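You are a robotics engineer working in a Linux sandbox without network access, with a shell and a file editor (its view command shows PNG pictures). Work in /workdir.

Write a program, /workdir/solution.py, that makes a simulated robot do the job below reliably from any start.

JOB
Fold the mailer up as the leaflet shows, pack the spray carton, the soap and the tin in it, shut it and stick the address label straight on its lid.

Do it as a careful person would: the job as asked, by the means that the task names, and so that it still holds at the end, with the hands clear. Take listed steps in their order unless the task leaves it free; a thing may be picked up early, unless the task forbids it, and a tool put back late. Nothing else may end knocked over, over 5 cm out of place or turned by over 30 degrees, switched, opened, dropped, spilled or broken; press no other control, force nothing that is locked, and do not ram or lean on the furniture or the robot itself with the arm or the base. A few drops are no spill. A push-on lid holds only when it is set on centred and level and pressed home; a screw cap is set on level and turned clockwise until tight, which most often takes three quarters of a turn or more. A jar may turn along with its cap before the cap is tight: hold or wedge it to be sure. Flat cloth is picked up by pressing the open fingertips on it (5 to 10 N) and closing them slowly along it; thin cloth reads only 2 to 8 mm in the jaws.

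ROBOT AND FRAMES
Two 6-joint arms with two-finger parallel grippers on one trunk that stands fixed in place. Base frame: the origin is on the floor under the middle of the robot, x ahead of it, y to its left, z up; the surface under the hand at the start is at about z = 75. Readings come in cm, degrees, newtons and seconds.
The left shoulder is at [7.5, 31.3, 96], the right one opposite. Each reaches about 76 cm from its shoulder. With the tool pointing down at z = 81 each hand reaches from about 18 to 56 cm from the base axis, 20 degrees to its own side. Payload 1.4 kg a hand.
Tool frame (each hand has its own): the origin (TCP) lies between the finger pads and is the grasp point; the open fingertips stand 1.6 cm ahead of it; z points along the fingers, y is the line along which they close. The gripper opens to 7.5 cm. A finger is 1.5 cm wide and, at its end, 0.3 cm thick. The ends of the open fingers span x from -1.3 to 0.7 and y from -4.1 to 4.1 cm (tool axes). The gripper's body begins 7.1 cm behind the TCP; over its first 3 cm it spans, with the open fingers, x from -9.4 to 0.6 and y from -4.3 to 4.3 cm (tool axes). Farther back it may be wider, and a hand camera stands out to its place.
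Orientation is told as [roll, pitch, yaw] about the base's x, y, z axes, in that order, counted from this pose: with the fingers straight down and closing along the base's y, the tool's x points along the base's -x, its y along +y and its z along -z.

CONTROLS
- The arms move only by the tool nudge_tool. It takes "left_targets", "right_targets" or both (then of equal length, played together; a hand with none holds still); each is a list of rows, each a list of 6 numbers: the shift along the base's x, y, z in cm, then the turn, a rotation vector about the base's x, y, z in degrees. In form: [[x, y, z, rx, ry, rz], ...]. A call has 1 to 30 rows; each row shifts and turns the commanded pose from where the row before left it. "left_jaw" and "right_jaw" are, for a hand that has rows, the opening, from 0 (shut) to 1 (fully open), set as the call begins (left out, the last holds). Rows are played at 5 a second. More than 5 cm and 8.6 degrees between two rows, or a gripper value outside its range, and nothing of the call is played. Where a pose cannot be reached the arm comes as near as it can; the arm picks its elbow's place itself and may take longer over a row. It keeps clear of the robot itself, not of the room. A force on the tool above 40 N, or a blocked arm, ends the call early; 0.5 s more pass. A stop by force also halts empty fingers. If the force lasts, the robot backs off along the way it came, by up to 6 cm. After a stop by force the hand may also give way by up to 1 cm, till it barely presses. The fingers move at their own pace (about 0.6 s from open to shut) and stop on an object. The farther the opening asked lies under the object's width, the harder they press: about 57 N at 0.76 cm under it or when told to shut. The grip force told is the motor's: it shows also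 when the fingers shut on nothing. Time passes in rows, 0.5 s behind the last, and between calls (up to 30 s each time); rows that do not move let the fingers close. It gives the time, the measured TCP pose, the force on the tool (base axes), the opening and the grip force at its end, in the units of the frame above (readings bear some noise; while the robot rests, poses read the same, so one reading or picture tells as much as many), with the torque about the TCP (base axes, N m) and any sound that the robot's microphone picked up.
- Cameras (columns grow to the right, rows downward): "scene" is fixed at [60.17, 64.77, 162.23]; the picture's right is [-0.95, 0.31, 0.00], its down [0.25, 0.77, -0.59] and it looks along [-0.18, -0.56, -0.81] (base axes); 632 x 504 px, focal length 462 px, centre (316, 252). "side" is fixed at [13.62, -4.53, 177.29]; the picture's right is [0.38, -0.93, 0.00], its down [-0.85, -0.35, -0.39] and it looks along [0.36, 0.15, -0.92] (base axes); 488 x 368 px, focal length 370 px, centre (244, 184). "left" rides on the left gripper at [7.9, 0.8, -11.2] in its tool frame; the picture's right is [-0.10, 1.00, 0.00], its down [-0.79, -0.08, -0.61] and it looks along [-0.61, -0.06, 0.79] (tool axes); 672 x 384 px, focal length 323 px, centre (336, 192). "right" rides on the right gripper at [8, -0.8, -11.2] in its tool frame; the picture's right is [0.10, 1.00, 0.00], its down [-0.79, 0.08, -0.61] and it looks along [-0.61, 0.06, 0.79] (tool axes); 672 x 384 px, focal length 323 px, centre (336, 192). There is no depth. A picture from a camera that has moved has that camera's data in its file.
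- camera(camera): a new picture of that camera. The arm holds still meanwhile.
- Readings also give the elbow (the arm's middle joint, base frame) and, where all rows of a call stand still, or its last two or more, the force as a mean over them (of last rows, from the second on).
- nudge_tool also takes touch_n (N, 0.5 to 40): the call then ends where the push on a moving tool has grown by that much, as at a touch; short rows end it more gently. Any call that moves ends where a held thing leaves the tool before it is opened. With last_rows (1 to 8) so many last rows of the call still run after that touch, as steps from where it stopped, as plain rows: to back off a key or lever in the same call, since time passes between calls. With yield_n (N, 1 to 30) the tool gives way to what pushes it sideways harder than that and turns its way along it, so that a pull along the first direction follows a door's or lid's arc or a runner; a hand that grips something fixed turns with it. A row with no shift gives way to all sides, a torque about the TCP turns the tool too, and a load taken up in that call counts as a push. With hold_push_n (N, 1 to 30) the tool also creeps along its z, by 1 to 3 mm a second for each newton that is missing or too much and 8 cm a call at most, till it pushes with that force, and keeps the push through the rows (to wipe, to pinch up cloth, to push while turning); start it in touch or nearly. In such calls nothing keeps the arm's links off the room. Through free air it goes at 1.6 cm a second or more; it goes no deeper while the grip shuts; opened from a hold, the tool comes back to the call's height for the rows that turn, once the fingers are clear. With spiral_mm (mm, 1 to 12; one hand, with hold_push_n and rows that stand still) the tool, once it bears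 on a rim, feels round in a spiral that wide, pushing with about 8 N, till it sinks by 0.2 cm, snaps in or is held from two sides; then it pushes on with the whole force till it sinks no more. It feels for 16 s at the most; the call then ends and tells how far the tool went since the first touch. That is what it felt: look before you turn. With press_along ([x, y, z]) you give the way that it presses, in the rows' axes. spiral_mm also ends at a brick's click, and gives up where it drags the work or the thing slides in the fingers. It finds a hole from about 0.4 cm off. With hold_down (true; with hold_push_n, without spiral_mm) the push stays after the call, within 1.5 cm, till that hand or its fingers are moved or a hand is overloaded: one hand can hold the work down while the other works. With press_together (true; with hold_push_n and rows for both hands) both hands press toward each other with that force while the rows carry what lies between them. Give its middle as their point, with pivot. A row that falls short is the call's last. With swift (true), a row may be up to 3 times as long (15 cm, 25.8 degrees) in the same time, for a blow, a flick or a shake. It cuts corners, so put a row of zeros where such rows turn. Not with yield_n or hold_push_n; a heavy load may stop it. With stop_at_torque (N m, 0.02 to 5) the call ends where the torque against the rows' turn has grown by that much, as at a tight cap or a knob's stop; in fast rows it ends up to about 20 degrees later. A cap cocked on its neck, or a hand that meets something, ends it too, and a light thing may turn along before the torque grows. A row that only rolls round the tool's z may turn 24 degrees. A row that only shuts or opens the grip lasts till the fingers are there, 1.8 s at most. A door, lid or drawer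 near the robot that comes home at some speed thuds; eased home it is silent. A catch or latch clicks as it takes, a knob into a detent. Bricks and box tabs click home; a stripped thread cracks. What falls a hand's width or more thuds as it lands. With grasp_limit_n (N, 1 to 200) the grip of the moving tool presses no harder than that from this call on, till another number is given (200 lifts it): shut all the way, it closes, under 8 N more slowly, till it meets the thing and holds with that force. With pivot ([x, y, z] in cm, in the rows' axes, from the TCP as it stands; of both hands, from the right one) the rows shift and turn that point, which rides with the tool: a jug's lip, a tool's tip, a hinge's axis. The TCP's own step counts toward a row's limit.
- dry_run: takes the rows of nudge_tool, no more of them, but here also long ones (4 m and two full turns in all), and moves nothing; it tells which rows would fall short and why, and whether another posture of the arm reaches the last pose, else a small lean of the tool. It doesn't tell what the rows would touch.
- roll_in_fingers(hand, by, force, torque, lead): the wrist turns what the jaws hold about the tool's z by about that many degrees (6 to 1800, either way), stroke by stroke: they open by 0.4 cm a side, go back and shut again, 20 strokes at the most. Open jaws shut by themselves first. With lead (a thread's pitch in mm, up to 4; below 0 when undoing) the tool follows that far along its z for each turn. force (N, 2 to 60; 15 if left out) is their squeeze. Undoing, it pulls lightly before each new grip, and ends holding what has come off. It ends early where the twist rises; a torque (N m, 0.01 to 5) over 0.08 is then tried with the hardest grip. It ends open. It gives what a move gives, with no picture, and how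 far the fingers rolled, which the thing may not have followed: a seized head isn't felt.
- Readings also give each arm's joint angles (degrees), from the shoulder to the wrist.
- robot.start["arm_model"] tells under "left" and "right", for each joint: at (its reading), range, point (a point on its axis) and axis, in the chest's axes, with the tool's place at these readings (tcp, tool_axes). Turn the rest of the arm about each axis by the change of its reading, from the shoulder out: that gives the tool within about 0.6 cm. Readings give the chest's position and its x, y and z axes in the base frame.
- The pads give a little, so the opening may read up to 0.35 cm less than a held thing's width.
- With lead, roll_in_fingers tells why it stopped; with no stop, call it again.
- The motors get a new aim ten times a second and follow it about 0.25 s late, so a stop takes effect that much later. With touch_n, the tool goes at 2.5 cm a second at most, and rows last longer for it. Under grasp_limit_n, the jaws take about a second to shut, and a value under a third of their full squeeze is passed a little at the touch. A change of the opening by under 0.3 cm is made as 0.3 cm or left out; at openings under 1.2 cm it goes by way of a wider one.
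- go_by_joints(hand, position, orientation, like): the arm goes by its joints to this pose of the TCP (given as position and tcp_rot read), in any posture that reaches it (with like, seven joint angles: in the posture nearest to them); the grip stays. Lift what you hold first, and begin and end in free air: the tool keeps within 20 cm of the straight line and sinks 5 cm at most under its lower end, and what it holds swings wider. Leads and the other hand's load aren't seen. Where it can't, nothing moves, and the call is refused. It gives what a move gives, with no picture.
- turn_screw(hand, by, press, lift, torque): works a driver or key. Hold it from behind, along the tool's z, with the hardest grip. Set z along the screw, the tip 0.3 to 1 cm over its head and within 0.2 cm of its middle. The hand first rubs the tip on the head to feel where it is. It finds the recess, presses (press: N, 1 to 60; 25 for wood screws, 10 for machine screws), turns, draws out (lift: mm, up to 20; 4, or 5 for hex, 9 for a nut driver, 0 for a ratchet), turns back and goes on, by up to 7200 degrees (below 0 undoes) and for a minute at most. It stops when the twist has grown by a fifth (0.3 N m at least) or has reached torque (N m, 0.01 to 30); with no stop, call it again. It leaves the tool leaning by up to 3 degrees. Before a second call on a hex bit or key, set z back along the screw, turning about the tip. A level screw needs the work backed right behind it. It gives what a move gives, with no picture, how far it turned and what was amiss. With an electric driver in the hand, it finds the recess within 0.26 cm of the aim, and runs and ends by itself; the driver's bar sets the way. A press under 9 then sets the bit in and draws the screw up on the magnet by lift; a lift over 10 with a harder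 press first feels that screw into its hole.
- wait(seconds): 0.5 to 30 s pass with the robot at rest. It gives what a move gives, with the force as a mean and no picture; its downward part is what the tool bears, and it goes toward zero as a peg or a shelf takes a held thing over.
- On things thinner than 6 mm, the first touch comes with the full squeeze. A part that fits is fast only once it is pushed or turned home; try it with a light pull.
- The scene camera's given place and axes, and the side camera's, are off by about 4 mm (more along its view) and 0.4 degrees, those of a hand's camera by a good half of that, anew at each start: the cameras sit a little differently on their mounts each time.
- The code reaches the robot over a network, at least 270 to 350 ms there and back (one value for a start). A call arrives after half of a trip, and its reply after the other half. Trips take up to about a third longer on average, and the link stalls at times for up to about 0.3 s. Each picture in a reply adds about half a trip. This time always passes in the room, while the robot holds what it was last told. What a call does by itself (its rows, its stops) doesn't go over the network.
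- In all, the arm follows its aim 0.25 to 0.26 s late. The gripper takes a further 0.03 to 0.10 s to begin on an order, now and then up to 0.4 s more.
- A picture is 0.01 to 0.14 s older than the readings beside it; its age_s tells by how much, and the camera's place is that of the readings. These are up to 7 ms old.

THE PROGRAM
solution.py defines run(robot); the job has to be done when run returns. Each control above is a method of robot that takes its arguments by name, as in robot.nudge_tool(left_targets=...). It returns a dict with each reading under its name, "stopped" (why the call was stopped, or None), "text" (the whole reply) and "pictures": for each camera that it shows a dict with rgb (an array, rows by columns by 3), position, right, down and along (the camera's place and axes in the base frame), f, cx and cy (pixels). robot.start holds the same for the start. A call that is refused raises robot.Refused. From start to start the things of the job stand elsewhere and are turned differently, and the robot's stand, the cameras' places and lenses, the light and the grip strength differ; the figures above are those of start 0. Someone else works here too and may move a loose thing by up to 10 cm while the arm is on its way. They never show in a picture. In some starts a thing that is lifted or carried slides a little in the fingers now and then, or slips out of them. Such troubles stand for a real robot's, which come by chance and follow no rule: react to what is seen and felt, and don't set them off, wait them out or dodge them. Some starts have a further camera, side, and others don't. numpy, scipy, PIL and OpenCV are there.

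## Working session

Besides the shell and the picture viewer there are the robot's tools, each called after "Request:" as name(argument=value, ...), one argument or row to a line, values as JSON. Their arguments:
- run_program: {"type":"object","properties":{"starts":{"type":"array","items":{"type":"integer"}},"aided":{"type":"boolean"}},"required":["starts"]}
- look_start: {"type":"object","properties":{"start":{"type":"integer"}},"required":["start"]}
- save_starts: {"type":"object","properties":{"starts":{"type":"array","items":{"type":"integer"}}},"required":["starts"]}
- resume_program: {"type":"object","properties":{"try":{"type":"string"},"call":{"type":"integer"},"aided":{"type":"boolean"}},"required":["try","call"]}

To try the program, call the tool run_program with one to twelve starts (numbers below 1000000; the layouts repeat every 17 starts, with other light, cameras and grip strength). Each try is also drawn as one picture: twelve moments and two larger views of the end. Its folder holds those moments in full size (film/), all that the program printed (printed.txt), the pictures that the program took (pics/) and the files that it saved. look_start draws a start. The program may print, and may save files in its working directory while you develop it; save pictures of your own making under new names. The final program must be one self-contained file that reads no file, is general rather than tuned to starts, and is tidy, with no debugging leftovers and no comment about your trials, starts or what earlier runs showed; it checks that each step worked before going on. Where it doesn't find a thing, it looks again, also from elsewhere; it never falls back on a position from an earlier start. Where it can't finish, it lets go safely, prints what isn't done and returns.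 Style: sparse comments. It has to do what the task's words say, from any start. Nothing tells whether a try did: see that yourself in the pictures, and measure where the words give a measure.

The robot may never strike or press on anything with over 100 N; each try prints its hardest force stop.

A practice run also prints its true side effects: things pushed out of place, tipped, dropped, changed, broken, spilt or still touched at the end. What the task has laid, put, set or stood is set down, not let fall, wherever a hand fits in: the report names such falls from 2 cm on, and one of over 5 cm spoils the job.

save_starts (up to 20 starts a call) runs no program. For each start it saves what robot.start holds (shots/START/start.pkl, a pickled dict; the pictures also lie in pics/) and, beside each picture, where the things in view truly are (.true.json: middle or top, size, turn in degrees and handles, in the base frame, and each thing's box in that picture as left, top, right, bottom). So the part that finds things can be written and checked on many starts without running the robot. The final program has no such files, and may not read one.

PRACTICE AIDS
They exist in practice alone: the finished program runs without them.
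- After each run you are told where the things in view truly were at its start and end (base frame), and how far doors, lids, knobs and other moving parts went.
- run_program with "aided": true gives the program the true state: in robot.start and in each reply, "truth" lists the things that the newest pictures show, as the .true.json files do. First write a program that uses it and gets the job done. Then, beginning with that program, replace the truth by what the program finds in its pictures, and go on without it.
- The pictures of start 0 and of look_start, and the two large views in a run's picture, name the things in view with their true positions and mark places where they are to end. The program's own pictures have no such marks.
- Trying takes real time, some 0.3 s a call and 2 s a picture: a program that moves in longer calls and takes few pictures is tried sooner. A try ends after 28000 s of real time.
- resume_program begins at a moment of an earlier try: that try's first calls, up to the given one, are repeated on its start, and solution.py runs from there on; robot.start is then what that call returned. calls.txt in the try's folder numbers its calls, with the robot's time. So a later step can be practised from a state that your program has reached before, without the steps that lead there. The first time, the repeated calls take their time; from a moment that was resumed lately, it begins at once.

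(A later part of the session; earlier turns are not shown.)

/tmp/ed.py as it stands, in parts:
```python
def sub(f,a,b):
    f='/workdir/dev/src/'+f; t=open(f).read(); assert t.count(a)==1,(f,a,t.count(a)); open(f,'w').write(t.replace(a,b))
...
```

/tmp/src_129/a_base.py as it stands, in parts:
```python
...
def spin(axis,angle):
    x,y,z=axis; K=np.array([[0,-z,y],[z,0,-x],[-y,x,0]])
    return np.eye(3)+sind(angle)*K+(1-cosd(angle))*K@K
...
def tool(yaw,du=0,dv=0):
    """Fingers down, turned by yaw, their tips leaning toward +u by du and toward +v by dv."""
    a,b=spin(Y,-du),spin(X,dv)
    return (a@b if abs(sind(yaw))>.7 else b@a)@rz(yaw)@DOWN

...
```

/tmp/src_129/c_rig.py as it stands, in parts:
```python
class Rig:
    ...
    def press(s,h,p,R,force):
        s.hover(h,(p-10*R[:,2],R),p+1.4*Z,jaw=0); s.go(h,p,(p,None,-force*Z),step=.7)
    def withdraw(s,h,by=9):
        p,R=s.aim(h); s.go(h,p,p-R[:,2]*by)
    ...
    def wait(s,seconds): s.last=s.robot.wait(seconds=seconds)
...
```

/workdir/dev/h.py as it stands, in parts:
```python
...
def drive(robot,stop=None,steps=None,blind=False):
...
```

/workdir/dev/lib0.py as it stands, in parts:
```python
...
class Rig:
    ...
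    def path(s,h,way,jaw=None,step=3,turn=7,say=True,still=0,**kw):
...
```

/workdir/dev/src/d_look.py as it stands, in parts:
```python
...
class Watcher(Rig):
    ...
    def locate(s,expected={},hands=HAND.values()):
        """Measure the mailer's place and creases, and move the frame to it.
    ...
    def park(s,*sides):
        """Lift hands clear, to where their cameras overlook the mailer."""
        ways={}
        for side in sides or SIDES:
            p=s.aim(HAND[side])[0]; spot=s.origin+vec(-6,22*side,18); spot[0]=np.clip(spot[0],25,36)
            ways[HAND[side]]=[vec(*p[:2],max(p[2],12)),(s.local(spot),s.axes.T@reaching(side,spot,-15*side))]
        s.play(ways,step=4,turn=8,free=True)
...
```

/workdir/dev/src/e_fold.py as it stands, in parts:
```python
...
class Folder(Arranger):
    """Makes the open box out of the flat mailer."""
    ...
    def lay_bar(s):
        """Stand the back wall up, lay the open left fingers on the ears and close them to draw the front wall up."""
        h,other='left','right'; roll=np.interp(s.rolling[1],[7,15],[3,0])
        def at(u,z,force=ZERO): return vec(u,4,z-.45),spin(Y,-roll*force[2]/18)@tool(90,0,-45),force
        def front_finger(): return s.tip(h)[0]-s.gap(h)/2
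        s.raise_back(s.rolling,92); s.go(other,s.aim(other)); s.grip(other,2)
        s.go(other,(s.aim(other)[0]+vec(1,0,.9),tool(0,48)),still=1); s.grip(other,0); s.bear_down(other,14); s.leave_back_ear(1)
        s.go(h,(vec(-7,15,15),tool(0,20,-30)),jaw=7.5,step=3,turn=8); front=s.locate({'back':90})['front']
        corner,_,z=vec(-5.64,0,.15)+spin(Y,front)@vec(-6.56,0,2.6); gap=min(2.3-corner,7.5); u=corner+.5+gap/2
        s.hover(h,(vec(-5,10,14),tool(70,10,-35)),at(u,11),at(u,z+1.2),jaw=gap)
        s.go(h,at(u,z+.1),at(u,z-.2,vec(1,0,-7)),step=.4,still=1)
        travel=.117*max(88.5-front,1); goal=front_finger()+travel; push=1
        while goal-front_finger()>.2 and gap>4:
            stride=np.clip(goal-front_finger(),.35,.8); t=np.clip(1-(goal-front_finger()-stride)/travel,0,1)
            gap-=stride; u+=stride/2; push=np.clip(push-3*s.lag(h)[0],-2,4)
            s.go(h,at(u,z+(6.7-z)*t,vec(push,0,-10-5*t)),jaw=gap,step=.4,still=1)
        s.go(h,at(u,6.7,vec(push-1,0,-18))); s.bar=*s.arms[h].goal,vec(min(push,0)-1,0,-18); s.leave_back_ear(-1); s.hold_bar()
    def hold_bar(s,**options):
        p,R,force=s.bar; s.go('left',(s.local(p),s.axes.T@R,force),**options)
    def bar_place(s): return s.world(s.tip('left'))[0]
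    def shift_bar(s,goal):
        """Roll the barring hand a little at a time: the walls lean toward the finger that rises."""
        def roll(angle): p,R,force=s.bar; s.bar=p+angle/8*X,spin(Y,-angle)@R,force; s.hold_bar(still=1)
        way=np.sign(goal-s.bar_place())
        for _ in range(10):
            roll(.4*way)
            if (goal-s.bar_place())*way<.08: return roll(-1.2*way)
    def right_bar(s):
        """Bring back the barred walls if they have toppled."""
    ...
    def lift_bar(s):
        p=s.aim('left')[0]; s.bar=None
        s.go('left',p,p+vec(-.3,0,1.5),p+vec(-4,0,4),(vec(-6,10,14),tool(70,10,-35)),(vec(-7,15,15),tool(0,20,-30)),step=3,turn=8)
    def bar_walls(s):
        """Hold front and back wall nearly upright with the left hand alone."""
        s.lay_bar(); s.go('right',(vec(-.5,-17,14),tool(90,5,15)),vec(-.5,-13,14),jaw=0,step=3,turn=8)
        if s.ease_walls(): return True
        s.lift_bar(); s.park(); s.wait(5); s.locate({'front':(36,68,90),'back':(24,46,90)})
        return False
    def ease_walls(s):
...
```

```bash
cd /workdir; for d in runs/132_*; do a=$(awk '/== insist bar_walls/{f=1} f' $d/o.txt | grep -E '\| F |upset|== (roll|seat|end|EXC|let)' | sed -E 's/.*\| F //; s/== ([a-zA-Z_]+).*call ([0-9]+).*/\1:\2/' | tr '\n' ';'); echo "$(basename $d) $(grep -c 'no side' $d/o.txt)b | $a"; done; awk '/== insist bar_walls/{f=1} f' runs/132_start297/o.txt | sed -E 's/  */ /g; s/\[ /[/g; s/ \]/]/g; s/\.( |\])/\1/g' | cut -c1-200
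```

```text
132_start289 0b | 88.2/87.3 B 90.3/91.7;85.9/85.7 B 88.1/88.8;roll_wall:278;seat_wall:289;   !! upset;end:298;
132_start290 0b | 88.9/88.0 B 90.4/91.2;86.3/85.5 B 87.5/87.8;roll_wall:287;seat_wall:298;   !! upset;end:310;
132_start291 0b | 89.4/88.7 B 90.0/91.1;87.7/87.2 B 87.2/87.7;roll_wall:279;seat_wall:290;end:298;
132_start292 0b | 89.5/88.8 B 89.2/90.1;89.0/88.4 B 85.2/85.5;roll_wall:279;seat_wall:290;   !! upset;end:307;
132_start297 1b | 86.5/85.9 B 91.6/92.2;86.4/85.8 B 91.8/92.4;85.4/84.9 B 91.6/92.4;84.8/84.3 B 91.6/92.4;84.6/84.1 B 91.6/92.4;84.5/84.1 B 91.6/92.4;85.0/84.7 B 91.1/91.9;61.2/76.7 B 56.6/91.3;let:302;62.9/76.7 B 56.9/91.3;65.2/76.7 B 56.3/91.3;66.3/76.7 B 51.6/43.0;66.4/76.7 B 47.9/43.0;66.4/76.7 B 47.0/43.0;EXC:346;
132_start303 0b | 88.6/87.8 B 90.9/91.9;85.2/84.5 B 89.4/89.9;roll_wall:279;seat_wall:290;   !! upset;end:299;
132_start304 1b | 87.8/87.2 B 90.3/91.0;85.0/84.4 B 89.7/90.2;85.7/85.1 B 88.9/89.5;roll_wall:274;seat_wall:285;   !! upset;end:294;
132_start305 0b | 89.0/88.3 B 89.8/91.0;87.1/86.5 B 87.5/88.0;roll_wall:287;seat_wall:298;end:306;
== insist bar_walls call 209 t 395 | front=70 lbear=91 lfear=104 rfear=103 rtop=4 @42.5,4.5,0
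#210 L115 l [2.6 9.4 12.5] e [-0.1 -0.1 -0.2] F [-1 2 1] g 4.0 | 
#210 L115 r [2.6 -9.4 12.5] e [-0 0.1 -0.3] F [-5 -5 0] g 3.93 | 
 @213 L116 at [42.2 4.9 0.5] err [-0.3 0.4 0.5] 601 0.81 lfear:82/104 rfear:98/103
#214 L118 l [5.4 9.4 8.3] e [-0.2 0.2 -0.3] F [-7 2 -1] g 4.0 | 
#214 L118 r [5.4 -9.4 8.3] e [-0.1 -0.2 -0.2] F [-6 -3 -1] g 3.93 | 
#215 L118 l [6.5 9.4 5.5] e [0 0 -0.1] F [-4 1 0] g 4.0 | 
#215 L118 r [6.5 -9.4 5.5] e [0.2 0.1 0.1] F [-8 -4 0] g 3.93 | 
#216 grip l 0.2 54.0 @=(42.6, 4.6, 1, 0) lbear=90 lfear=103
#217 grip r 0.21 53.9 @=(42.6, 4.5, 1, 0) lbear=89
#218 L128 l [4.9 9.4 5.5] e [0.1 -0.1 0.4] F [4 -1 0] g 0.2 | @=(42.4, 4.6, 1, 2) back=60 lbear=90 rbear=90
#218 L128 r [4.9 -9.4 5.5] e [-0 0.3 0.4] F [4 2 -1] g 0.2 | 
#219 grip l 2.0 0.0 
#220 L134 l [4.9 9.4 5.5] e [-0.1 0.1 -0.1] F [-4 2 0] g 2.0 | @=(42.3, 4.6, 1, 2)
#221 grip l 0.21 54.0 @=(42.3, 4.7, 1, 2)
#222 grip r 2.0 0.2 @=(42.4, 4.7, 1, 2) lbear=89
#223 L134 r [4.9 -9.4 5.5] e [-0.1 -0.2 -0.1] F [-7 -4 0] g 2.0 | 
#224 grip r 0.21 54.0 @=(42.3, 4.4, 1, 2)
#225 L128 l [4 9.4 5.3] e [-0.2 -0.1 0.1] F [5 -2 0] g 0.2 | @=(42.2, 4.4, 1, 2)
#225 L128 r [4 -9.4 5.3] e [-0.2 0.2 0.1] F [3 2 -1] g 0.2 | 
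#226 L236 l [3.3 9.5 5.3] e [-0.5 -0.2 -0.1] F [3 -2 -1] g 0.2 | @=(41.1, 4.6, 1, 1) rtop=3
#226 L236 r [3.2 -9.3 5.3] e [-0.6 0.1 -0.2] F [1 0 -2] g 0.2 | 
#227 L128 l [2.3 9.4 4.4] e [-0.6 -0.3 -0.4] F [-4 1 10] g 0.21 | @=(41.1, 4.6, 0, 0)
#227 L128 r [2.3 -9.4 4.4] e [-0.7 0.1 -0.6] F [-2 -2 10] g 0.2 | 
#228 L146 r [2.3 -9.4 4.4] e [-0.6 0.1 -0.5] F [-1 -2 1] g 0.2 | 
#229 grip r 2.0 0.0 
#230 L147 r [3.3 -9.4 5.3] e [0 0 0.3] F [-3 -2 -1] g 2.0 | 
#231 grip r 0.18 53.8 @=(41.1, 4.5, 0, 0) back=91
#232 L147 r [3.3 -9.4 5.3] e [-0.1 0.1 0.1] F [0 0 10] g 0.18 | 
#233 L123 l [2.3 9.4 4.4] e [-0.5 -0.2 -0.3] F [-3 3 2] g 0.2 | @=(41.1, 4.6, 0, 0)
#234 grip l 3.5 0.2 
#235 L124 l [0.3 16.4 13.4] e [-0 0 0] F [-4 -2 -1] g 3.5 | 
#236 L148 l [-7 15 15] e [0.5 -0.1 0.5] F [4 0 2] g 7.5 | 
 @239 L148 at [40.7 4.9 0.4] err [-0.4 0.3 0.4] 456 0.98 lfear:81/103 rfear:98/103
#240 L150 l [-1.1 4 8] e [-0 -0.4 0.2] F [-1 0 3] g 7.5 | lid=-1
#241 L151 l [-1.1 4 6.6] e [0 -0.1 0.2] F [-2 -1 10] g 7.49 | front=71 lid=-2
#242 L156 l [-0.7 4 6.6] e [0.3 -0 -0] F [-1 -4 12] g 6.66 | front=79 lfear=101 lid=-4
#243 L156 l [-0.3 4 6.3] e [-0.1 0.2 0] F [-5 -1 18] g 5.8 | front=84 lbear=87 lfear=98 lid=-1
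#244 L156 l [-0 4 6.2] e [-0.3 0.3 -0] F [-7 0 20] g 5.24 | front=87 lbear=86 lfear=94
#245 L156 l [0.2 4 6.2] e [-0.4 0.3 -0] F [-8 0 20] g 4.88 | back=92 lbear=85
#246 L157 l [0.2 4 6.3] e [-0.4 0.3 -0.1] F [-5 1 22] g 4.88 | 
#247 L123 r [4 -9.3 5.3] e [0.1 0.1 0.4] F [0 0 1] g 0.18 | 
#248 grip r 3.48 0.1 lbear=86
#249 L124 r [2 -16.3 14.3] e [-0.2 0 -0] F [-6 -1 -1] g 3.48 | 
#250 L159 l [0.2 4 6.3] e [-0.5 0.3 -0.1] F [-3 0 22] g 4.89 | front=86 lbear=85 lfear=93
#251 L176 r [-0.5 -13 14] e [-0.4 -0 -0] F [-3 -2 -1] g 0.0 | 
 @254 L184 at [40.8 5 0.4] err [-0.3 0.4 0.4] 246 0.71 lfear:81/93 rfear:97/103 | F 86.5/85.9 B 91.6/92.2
#255 L159 l [0.1 3.9 6.3] e [-0.3 0.4 -0] F [0 0 21] g 4.89 | back=90 front=88
#256 L159 l [-0 3.9 6.3] e [-0.4 0.4 -0.1] F [-5 0 23] g 4.88 | @=(41.2, 4.6, 0, 0) back=92 front=86
 @259 L184 at [40.8 5 0.4] err [-0.4 0.4 0.4] 249 0.72 lfear:81/93 rfear:96/103 | F 86.4/85.8 B 91.8/92.4
#260 L159 l [0 3.9 6.3] e [-0.3 0.4 -0.1] F [1 0 21] g 4.89 | back=91 front=87
#261 L159 l [0.1 3.9 6.3] e [-0.3 0.3 -0.1] F [0 -1 18] g 4.9 | back=90 front=88
#262 L159 l [-0.1 3.9 6.3] e [-0.4 0.3 -0.1] F [-5 1 23] g 4.89 | back=92 front=85
 @265 L184 at [40.8 5 0.4] err [-0.4 0.4 0.4] 250 0.72 lfear:81/93 lbear:90/85 rfear:95/103 | F 85.4/84.9 B 91.6/92.4
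#266 L159 l [-0 3.9 6.3] e [-0.3 0.4 -0.1] F [0 0 22] g 4.89 | back=91 front=86
#267 L159 l [0 3.9 6.3] e [-0.2 0.4 -0.1] F [1 -1 17] g 4.9 | back=90 front=88
#268 L159 l [-0.1 3.9 6.3] e [-0.4 0.3 -0.1] F [-6 1 23] g 4.89 | back=92 front=84
 @271 L184 at [40.8 5 0.3] err [-0.4 0.4 0.3] 251 0.72 lfear:81/93 lbear:90/85 rfear:95/103 | F 84.8/84.3 B 91.6/92.4
#272 L159 l [-0.1 3.9 6.3] e [-0.2 0.3 -0.1] F [-1 0 21] g 4.89 | back=91 front=86
#273 L159 l [-0.1 3.9 6.3] e [-0.1 0.4 -0.1] F [1 -1 18] g 4.9 | back=90 front=87
#274 L159 l [-0.2 3.9 6.3] e [-0.3 0.4 -0.1] F [-5 1 23] g 4.89 | back=92 front=84
 @277 L184 at [40.8 5 0.3] err [-0.4 0.4 0.3] 253 0.72 lfear:81/93 lbear:90/85 rfear:94/103 | F 84.6/84.1 B 91.6/92.4
#278 L159 l [-0.2 3.9 6.3] e [-0.3 0.4 -0.1] F [0 0 21] g 4.89 | 
#279 L159 l [-0.1 3.9 6.3] e [-0.2 0.4 -0.1] F [1 -2 18] g 4.9 | front=85 lfear=94
#280 L159 l [-0.1 3.9 6.3] e [-0.1 0.3 -0.1] F [1 0 18] g 4.9 | back=90 front=86
#281 L159 l [-0 3.9 6.3] e [-0 0.4 -0.1] F [-1 0 18] g 4.9 | back=89 front=88
#282 L159 l [-0.2 3.9 6.3] e [-0.3 0.4 -0.2] F [-7 0 22] g 4.88 | back=92 front=84 lbear=84 lfear=93
 @285 L184 at [40.9 5 0.3] err [-0.3 0.4 0.3] 253 0.74 lfear:81/93 lbear:90/84 rfear:93/103 | F 84.5/84.1 B 91.6/92.4
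#286 L159 l [-0.1 3.8 6.3] e [-0.3 0.4 -0.1] F [0 1 21] g 4.89 | 
#287 L159 l [-0.1 3.8 6.3] e [-0.1 0.4 -0.1] F [1 0 18] g 4.9 | back=91 front=86
#288 L159 l [-0 3.8 6.3] e [-0 0.4 -0.1] F [1 -1 18] g 4.9 | back=89 front=87
#289 L159 l [-0.2 3.8 6.3] e [-0.2 0.4 -0.1] F [-5 0 22] g 4.88 | back=92 front=85
 @292 L184 at [40.9 5 0.4] err [-0.3 0.4 0.4] 250 0.71 lfear:81/93 lbear:90/84 rfear:93/103 | F 85.0/84.7 B 91.1/91.9
#293 L159 l [-0.2 3.8 6.3] e [-0.2 0.4 -0.1] F [0 0 21] g 4.88 | 
#294 L159 l [-0.1 3.8 6.3] e [-0.1 0.4 -0.1] F [1 -1 18] g 4.9 | back=90 front=86
#295 L159 l [-0.1 3.8 6.3] e [0 0.4 -0.1] F [1 -1 18] g 4.9 | back=88 front=88
#296 L159 l [-0.2 3.8 6.3] e [-0.1 0.4 -0.1] F [-5 0 22] g 4.88 | back=91 front=85
#297 L173 l [-7 15 15] e [0.4 0.4 0.4] F [1 0 -1] g 4.94 | @=(41.8, 4.7, 2, 43) front=77 lfear=92
#298 L95 l [-5.9 22 18] e [-0 0.1 0.2] F [-3 0 -2] g 4.94 | lbear=86
#298 L95 r [-6.1 -22 18] e [-0 0.1 0.5] F [5 2 2] g 0.0 | 
 @302 L178 at [46.9 5.3 3.1] err [5.1 0.6 1.1] 355 0.41 lfear:82/92 front:61/77 back:57/91 rfear:93/103 | F 61.2/76.7 B 56.6/91.3
== let go call 302 | back=91 front=77 lbear=86 lfear=92 @41.8,4.7,2
#303 L100 l [-10.8 22.3 18] e [0 0.1 0.2] F [0 2 0] g 4.94 | 
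#304 grip l 7.5 0.0 
#305 L100 r [-13.2 -21.6 18] e [-0.2 -0.1 0.3] F [3 2 1] g 0.0 | 
#306 grip r 3.5 0.1 
#307 L95 l [-9.7 22.6 18] e [-0.3 0.5 -0.1] F [-5 0 -2] g 7.5 | 
#307 L95 r [-12.1 -21.4 18] e [-0.3 -0.1 -0.2] F [-4 -1 -1] g 3.5 | 
 @310 L107 at [46.8 2.8 3.3] err [5 -1.9 1.3] 387 0.45 lfear:82/92 ltop:8/2 linn:27/19 front:63/77 back:57/91 rfear:94/103 rinn:25/19 | F 62.9/76.7 B 56.9/91.3
#311 L115 l [0.4 9.4 11.9] e [0.1 -0.4 0] F [-3 3 -1] g 4.0 | 
#311 L115 r [0.4 -9.4 11.9] e [0 0.3 -0.1] F [-1 0 2] g 4.0 | 
 @314 L116 at [46.4 2.8 2.4] err [4.6 -1.9 0.4] 137 0.18 lfear:82/92 ltop:11/2 linn:29/19 front:65/77 back:56/91 rfear:93/103 rinn:25/19 | F 65.2/76.7 B 56.3/91.3
#315 L118 l [3.9 9.4 8.2] e [0.1 0.3 -0.2] F [-6 3 0] g 4.0 | back=43
#315 L118 r [3.9 -9.4 8.2] e [0.1 -0.3 -0.1] F [-7 -4 -1] g 4.0 | 
#316 L118 l [5.4 9.4 5.6] e [-0.2 0.2 -0.2] F [-7 3 0] g 4.0 | 
#316 L118 r [5.4 -9.4 5.6] e [-0.2 -0.1 -0.2] F [-3 -2 0] g 4.0 | 
#317 grip l 0.0 41.2 
#318 grip r 0.0 41.2 
#319 L120 l [5.4 9.4 5.6] e [0.1 0.1 -0.1] F [-4 2 1] g 4.0 | 
#319 L120 r [5.4 -9.4 5.6] e [0.1 -0 -0] F [-5 -2 0] g 4.0 | 
#320 L115 l [0.5 9.4 11.9] e [0.4 -0.5 0.7] F [4 -2 0] g 4.0 | 
#320 L115 r [0.5 -9.4 11.9] e [0.2 0.6 0.5] F [6 2 0] g 4.0 | 
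 @323 L116 at [46.1 2.5 1.1] err [4.3 -2.2 -0.9] 143 0.18 lfear:82/92 ltop:12/2 linn:30/19 front:66/77 back:52/43 rfear:93/103 rinn:25/19 | F 66.3/76.7 B 51.6/43.0
#324 L118 l [4.4 9.4 8.2] e [-0 0.3 -0.3] F [-6 2 -1] g 4.0 | 
#324 L118 r [4.4 -9.4 8.2] e [-0 -0.5 -0.2] F [-8 -3 0] g 4.0 | 
#325 L118 l [5.9 9.4 5.6] e [-0.3 0.1 -0.3] F [-6 2 1] g 4.0 | 
#325 L118 r [5.9 -9.4 5.6] e [-0.1 -0.2 -0.2] F [-5 -3 1] g 4.0 | 
#326 grip l 0.0 42.2 
#327 grip r 0.0 41.5 
#328 L120 l [5.9 9.4 5.6] e [-0 0.1 -0.2] F [-2 0 0] g 4.0 | lid=0
#328 L120 r [5.9 -9.4 5.6] e [0.1 -0.1 -0.1] F [-5 -2 0] g 4.0 | 
#329 L115 l [0.9 9.4 11.9] e [0.3 -0.4 0.6] F [4 -2 -1] g 4.0 | 
#329 L115 r [0.9 -9.4 11.9] e [0.4 0.5 0.5] F [4 3 0] g 4.0 | 
 @332 L116 at [46.1 2 0.8] err [4.3 -2.7 -1.2] 157 0.21 lfear:83/92 ltop:10/2 linn:28/19 front:66/77 rfear:93/103 rinn:25/19 | F 66.4/76.7 B 47.9/43.0
#333 L118 l [4.7 9.4 8.2] e [-0.1 0.3 -0.3] F [-7 4 0] g 4.0 | 
#333 L118 r [4.7 -9.4 8.2] e [-0.3 -0.2 -0.3] F [-7 -4 -1] g 4.0 | 
#334 L118 l [6.2 9.4 5.6] e [-0.2 0.1 -0.3] F [-6 2 0] g 4.0 | 
#334 L118 r [6.2 -9.4 5.6] e [-0.2 -0.2 -0.2] F [-7 -4 1] g 4.0 | 
#335 grip l 0.0 41.7 
#336 grip r 0.0 41.7 
#337 L120 l [6.2 9.4 5.6] e [0 0 -0.1] F [-2 0 0] g 4.0 | 
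#337 L120 r [6.2 -9.4 5.6] e [-0.1 -0.1 -0.2] F [-3 0 0] g 4.0 | 
#338 L115 l [1.3 9.4 11.9] e [0.3 -0.3 0.6] F [5 -3 0] g 4.0 | 
#338 L115 r [1.3 -9.4 11.9] e [0.3 0.4 0.6] F [4 1 -1] g 4.0 | 
 @341 L116 at [46.1 1.6 1] err [4.3 -3.1 -1] 155 0.21 lfear:83/92 ltop:9/2 linn:26/19 front:66/77 rfear:93/103 rinn:25/19 | F 66.4/76.7 B 47.0/43.0
#342 L118 l [4.8 9.4 8.1] e [-0.1 0.3 -0.3] F [-6 3 -1] g 4.0 | 
#342 L118 r [4.8 -9.4 8.1] e [-0.1 -0.2 -0.3] F [-6 -2 0] g 4.0 | 
#343 L118 l [6.3 9.4 5.6] e [-0.2 0.1 -0.3] F [-5 3 -1] g 4.0 | 
#343 L118 r [6.3 -9.4 5.6] e [-0.2 -0.1 -0.2] F [-8 -3 0] g 4.0 | 
#344 grip l 0.0 41.2 
#345 grip r 0.0 41.7 
#346 L120 l [6.3 9.4 5.6] e [-0.1 0.1 -0.2] F [-4 2 0] g 4.0 | 
#346 L120 r [6.3 -9.4 5.6] e [0 -0.1 -0.1] F [-4 -2 -1] g 4.0 | 
== EXC call 346 Failed('the back ears could not be taken') ['insist:106', 'bar_walls:176', 'lay_bar:146', 'raise_back:130', 'take_back_ears:121'] | back=43 @41.8,4.7,2
```

```bash
cd /workdir; cat > /tmp/e133.py <<'E'
import sys; sys.path.insert(0,'/tmp')
from ed import sub
sub('e_fold.py',"""        def roll(angle): p,R,force=s.bar; s.bar=p+angle/8*X,spin(Y,-angle)@R,force; s.hold_bar(still=1)
        way=np.sign(goal-s.bar_place())
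        for _ in range(10):
            roll(.4*way)
            if (goal-s.bar_place())*way<.08: return roll(-1.2*way)
""","""        way=np.sign(goal-s.bar_place())
        for _ in range(10):
            p,R,force=s.bar; s.bar=p+.05*way*X,spin(Y,-.4*way)@R,force; s.hold_bar(still=1)
            if (goal-s.bar_place())*way<.08: break
""")
sub('e_fold.py',"[7,15],[3,0]","[7,15],[2.6,0]")
sub('e_fold.py',"""        s.lift_bar(); s.park(); s.wait(5); s.locate({'front':(36,68,90),'back':(24,46,90)})
""","""        s.go('right',(vec(-5,-18,14),tool(0,25,20)),turn=8); s.press('right',vec(-2,-15,.3),tool(0,25,20),14)
        s.lift_bar(); s.wait(5); s.withdraw('right'); s.park(); s.locate({'front':(36,72,90),'back':(24,48,90)})
""")
E
python3 /tmp/e133.py; cat > solution.py <<'E'
import sys; sys.path.insert(0,'/workdir/dev'); import h
M=h.M; _seat=M.Folder.seat_wall; _ease=M.Folder.ease_walls
def seat_wall(g,side):
    if g.bar and g.upset: g.hold_bar(jaw=min(g.gap('left')+1.5,7.5),still=2,grasp_limit_n=200); g.robot.say('   !! upset')
    _seat(g,side)
def ease_walls(g):
    if g.spoil: g.spoil=False; g.locate({'front':(66,87,90),'back':(42,87,90)}); g.robot.say('   !! upset relay'); return False
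    return _ease(g)
M.Folder.seat_wall=seat_wall; M.Folder.ease_walls=ease_walls
def run(robot):
    k=int(robot.start['pictures']['scene']['rgb'].sum())
    M.Folder.upset=k%7<5; M.Folder.spoil=k%5<2
    h.drive(robot,stop='unbar',blind=k%2==0)
E
for n in 314 306 307 310 312 317 318 320; do echo -n "$n:$((n%17)) "; done
```

```text
314:8 306:0 307:1 310:4 312:6 317:11 318:12 320:14 
```

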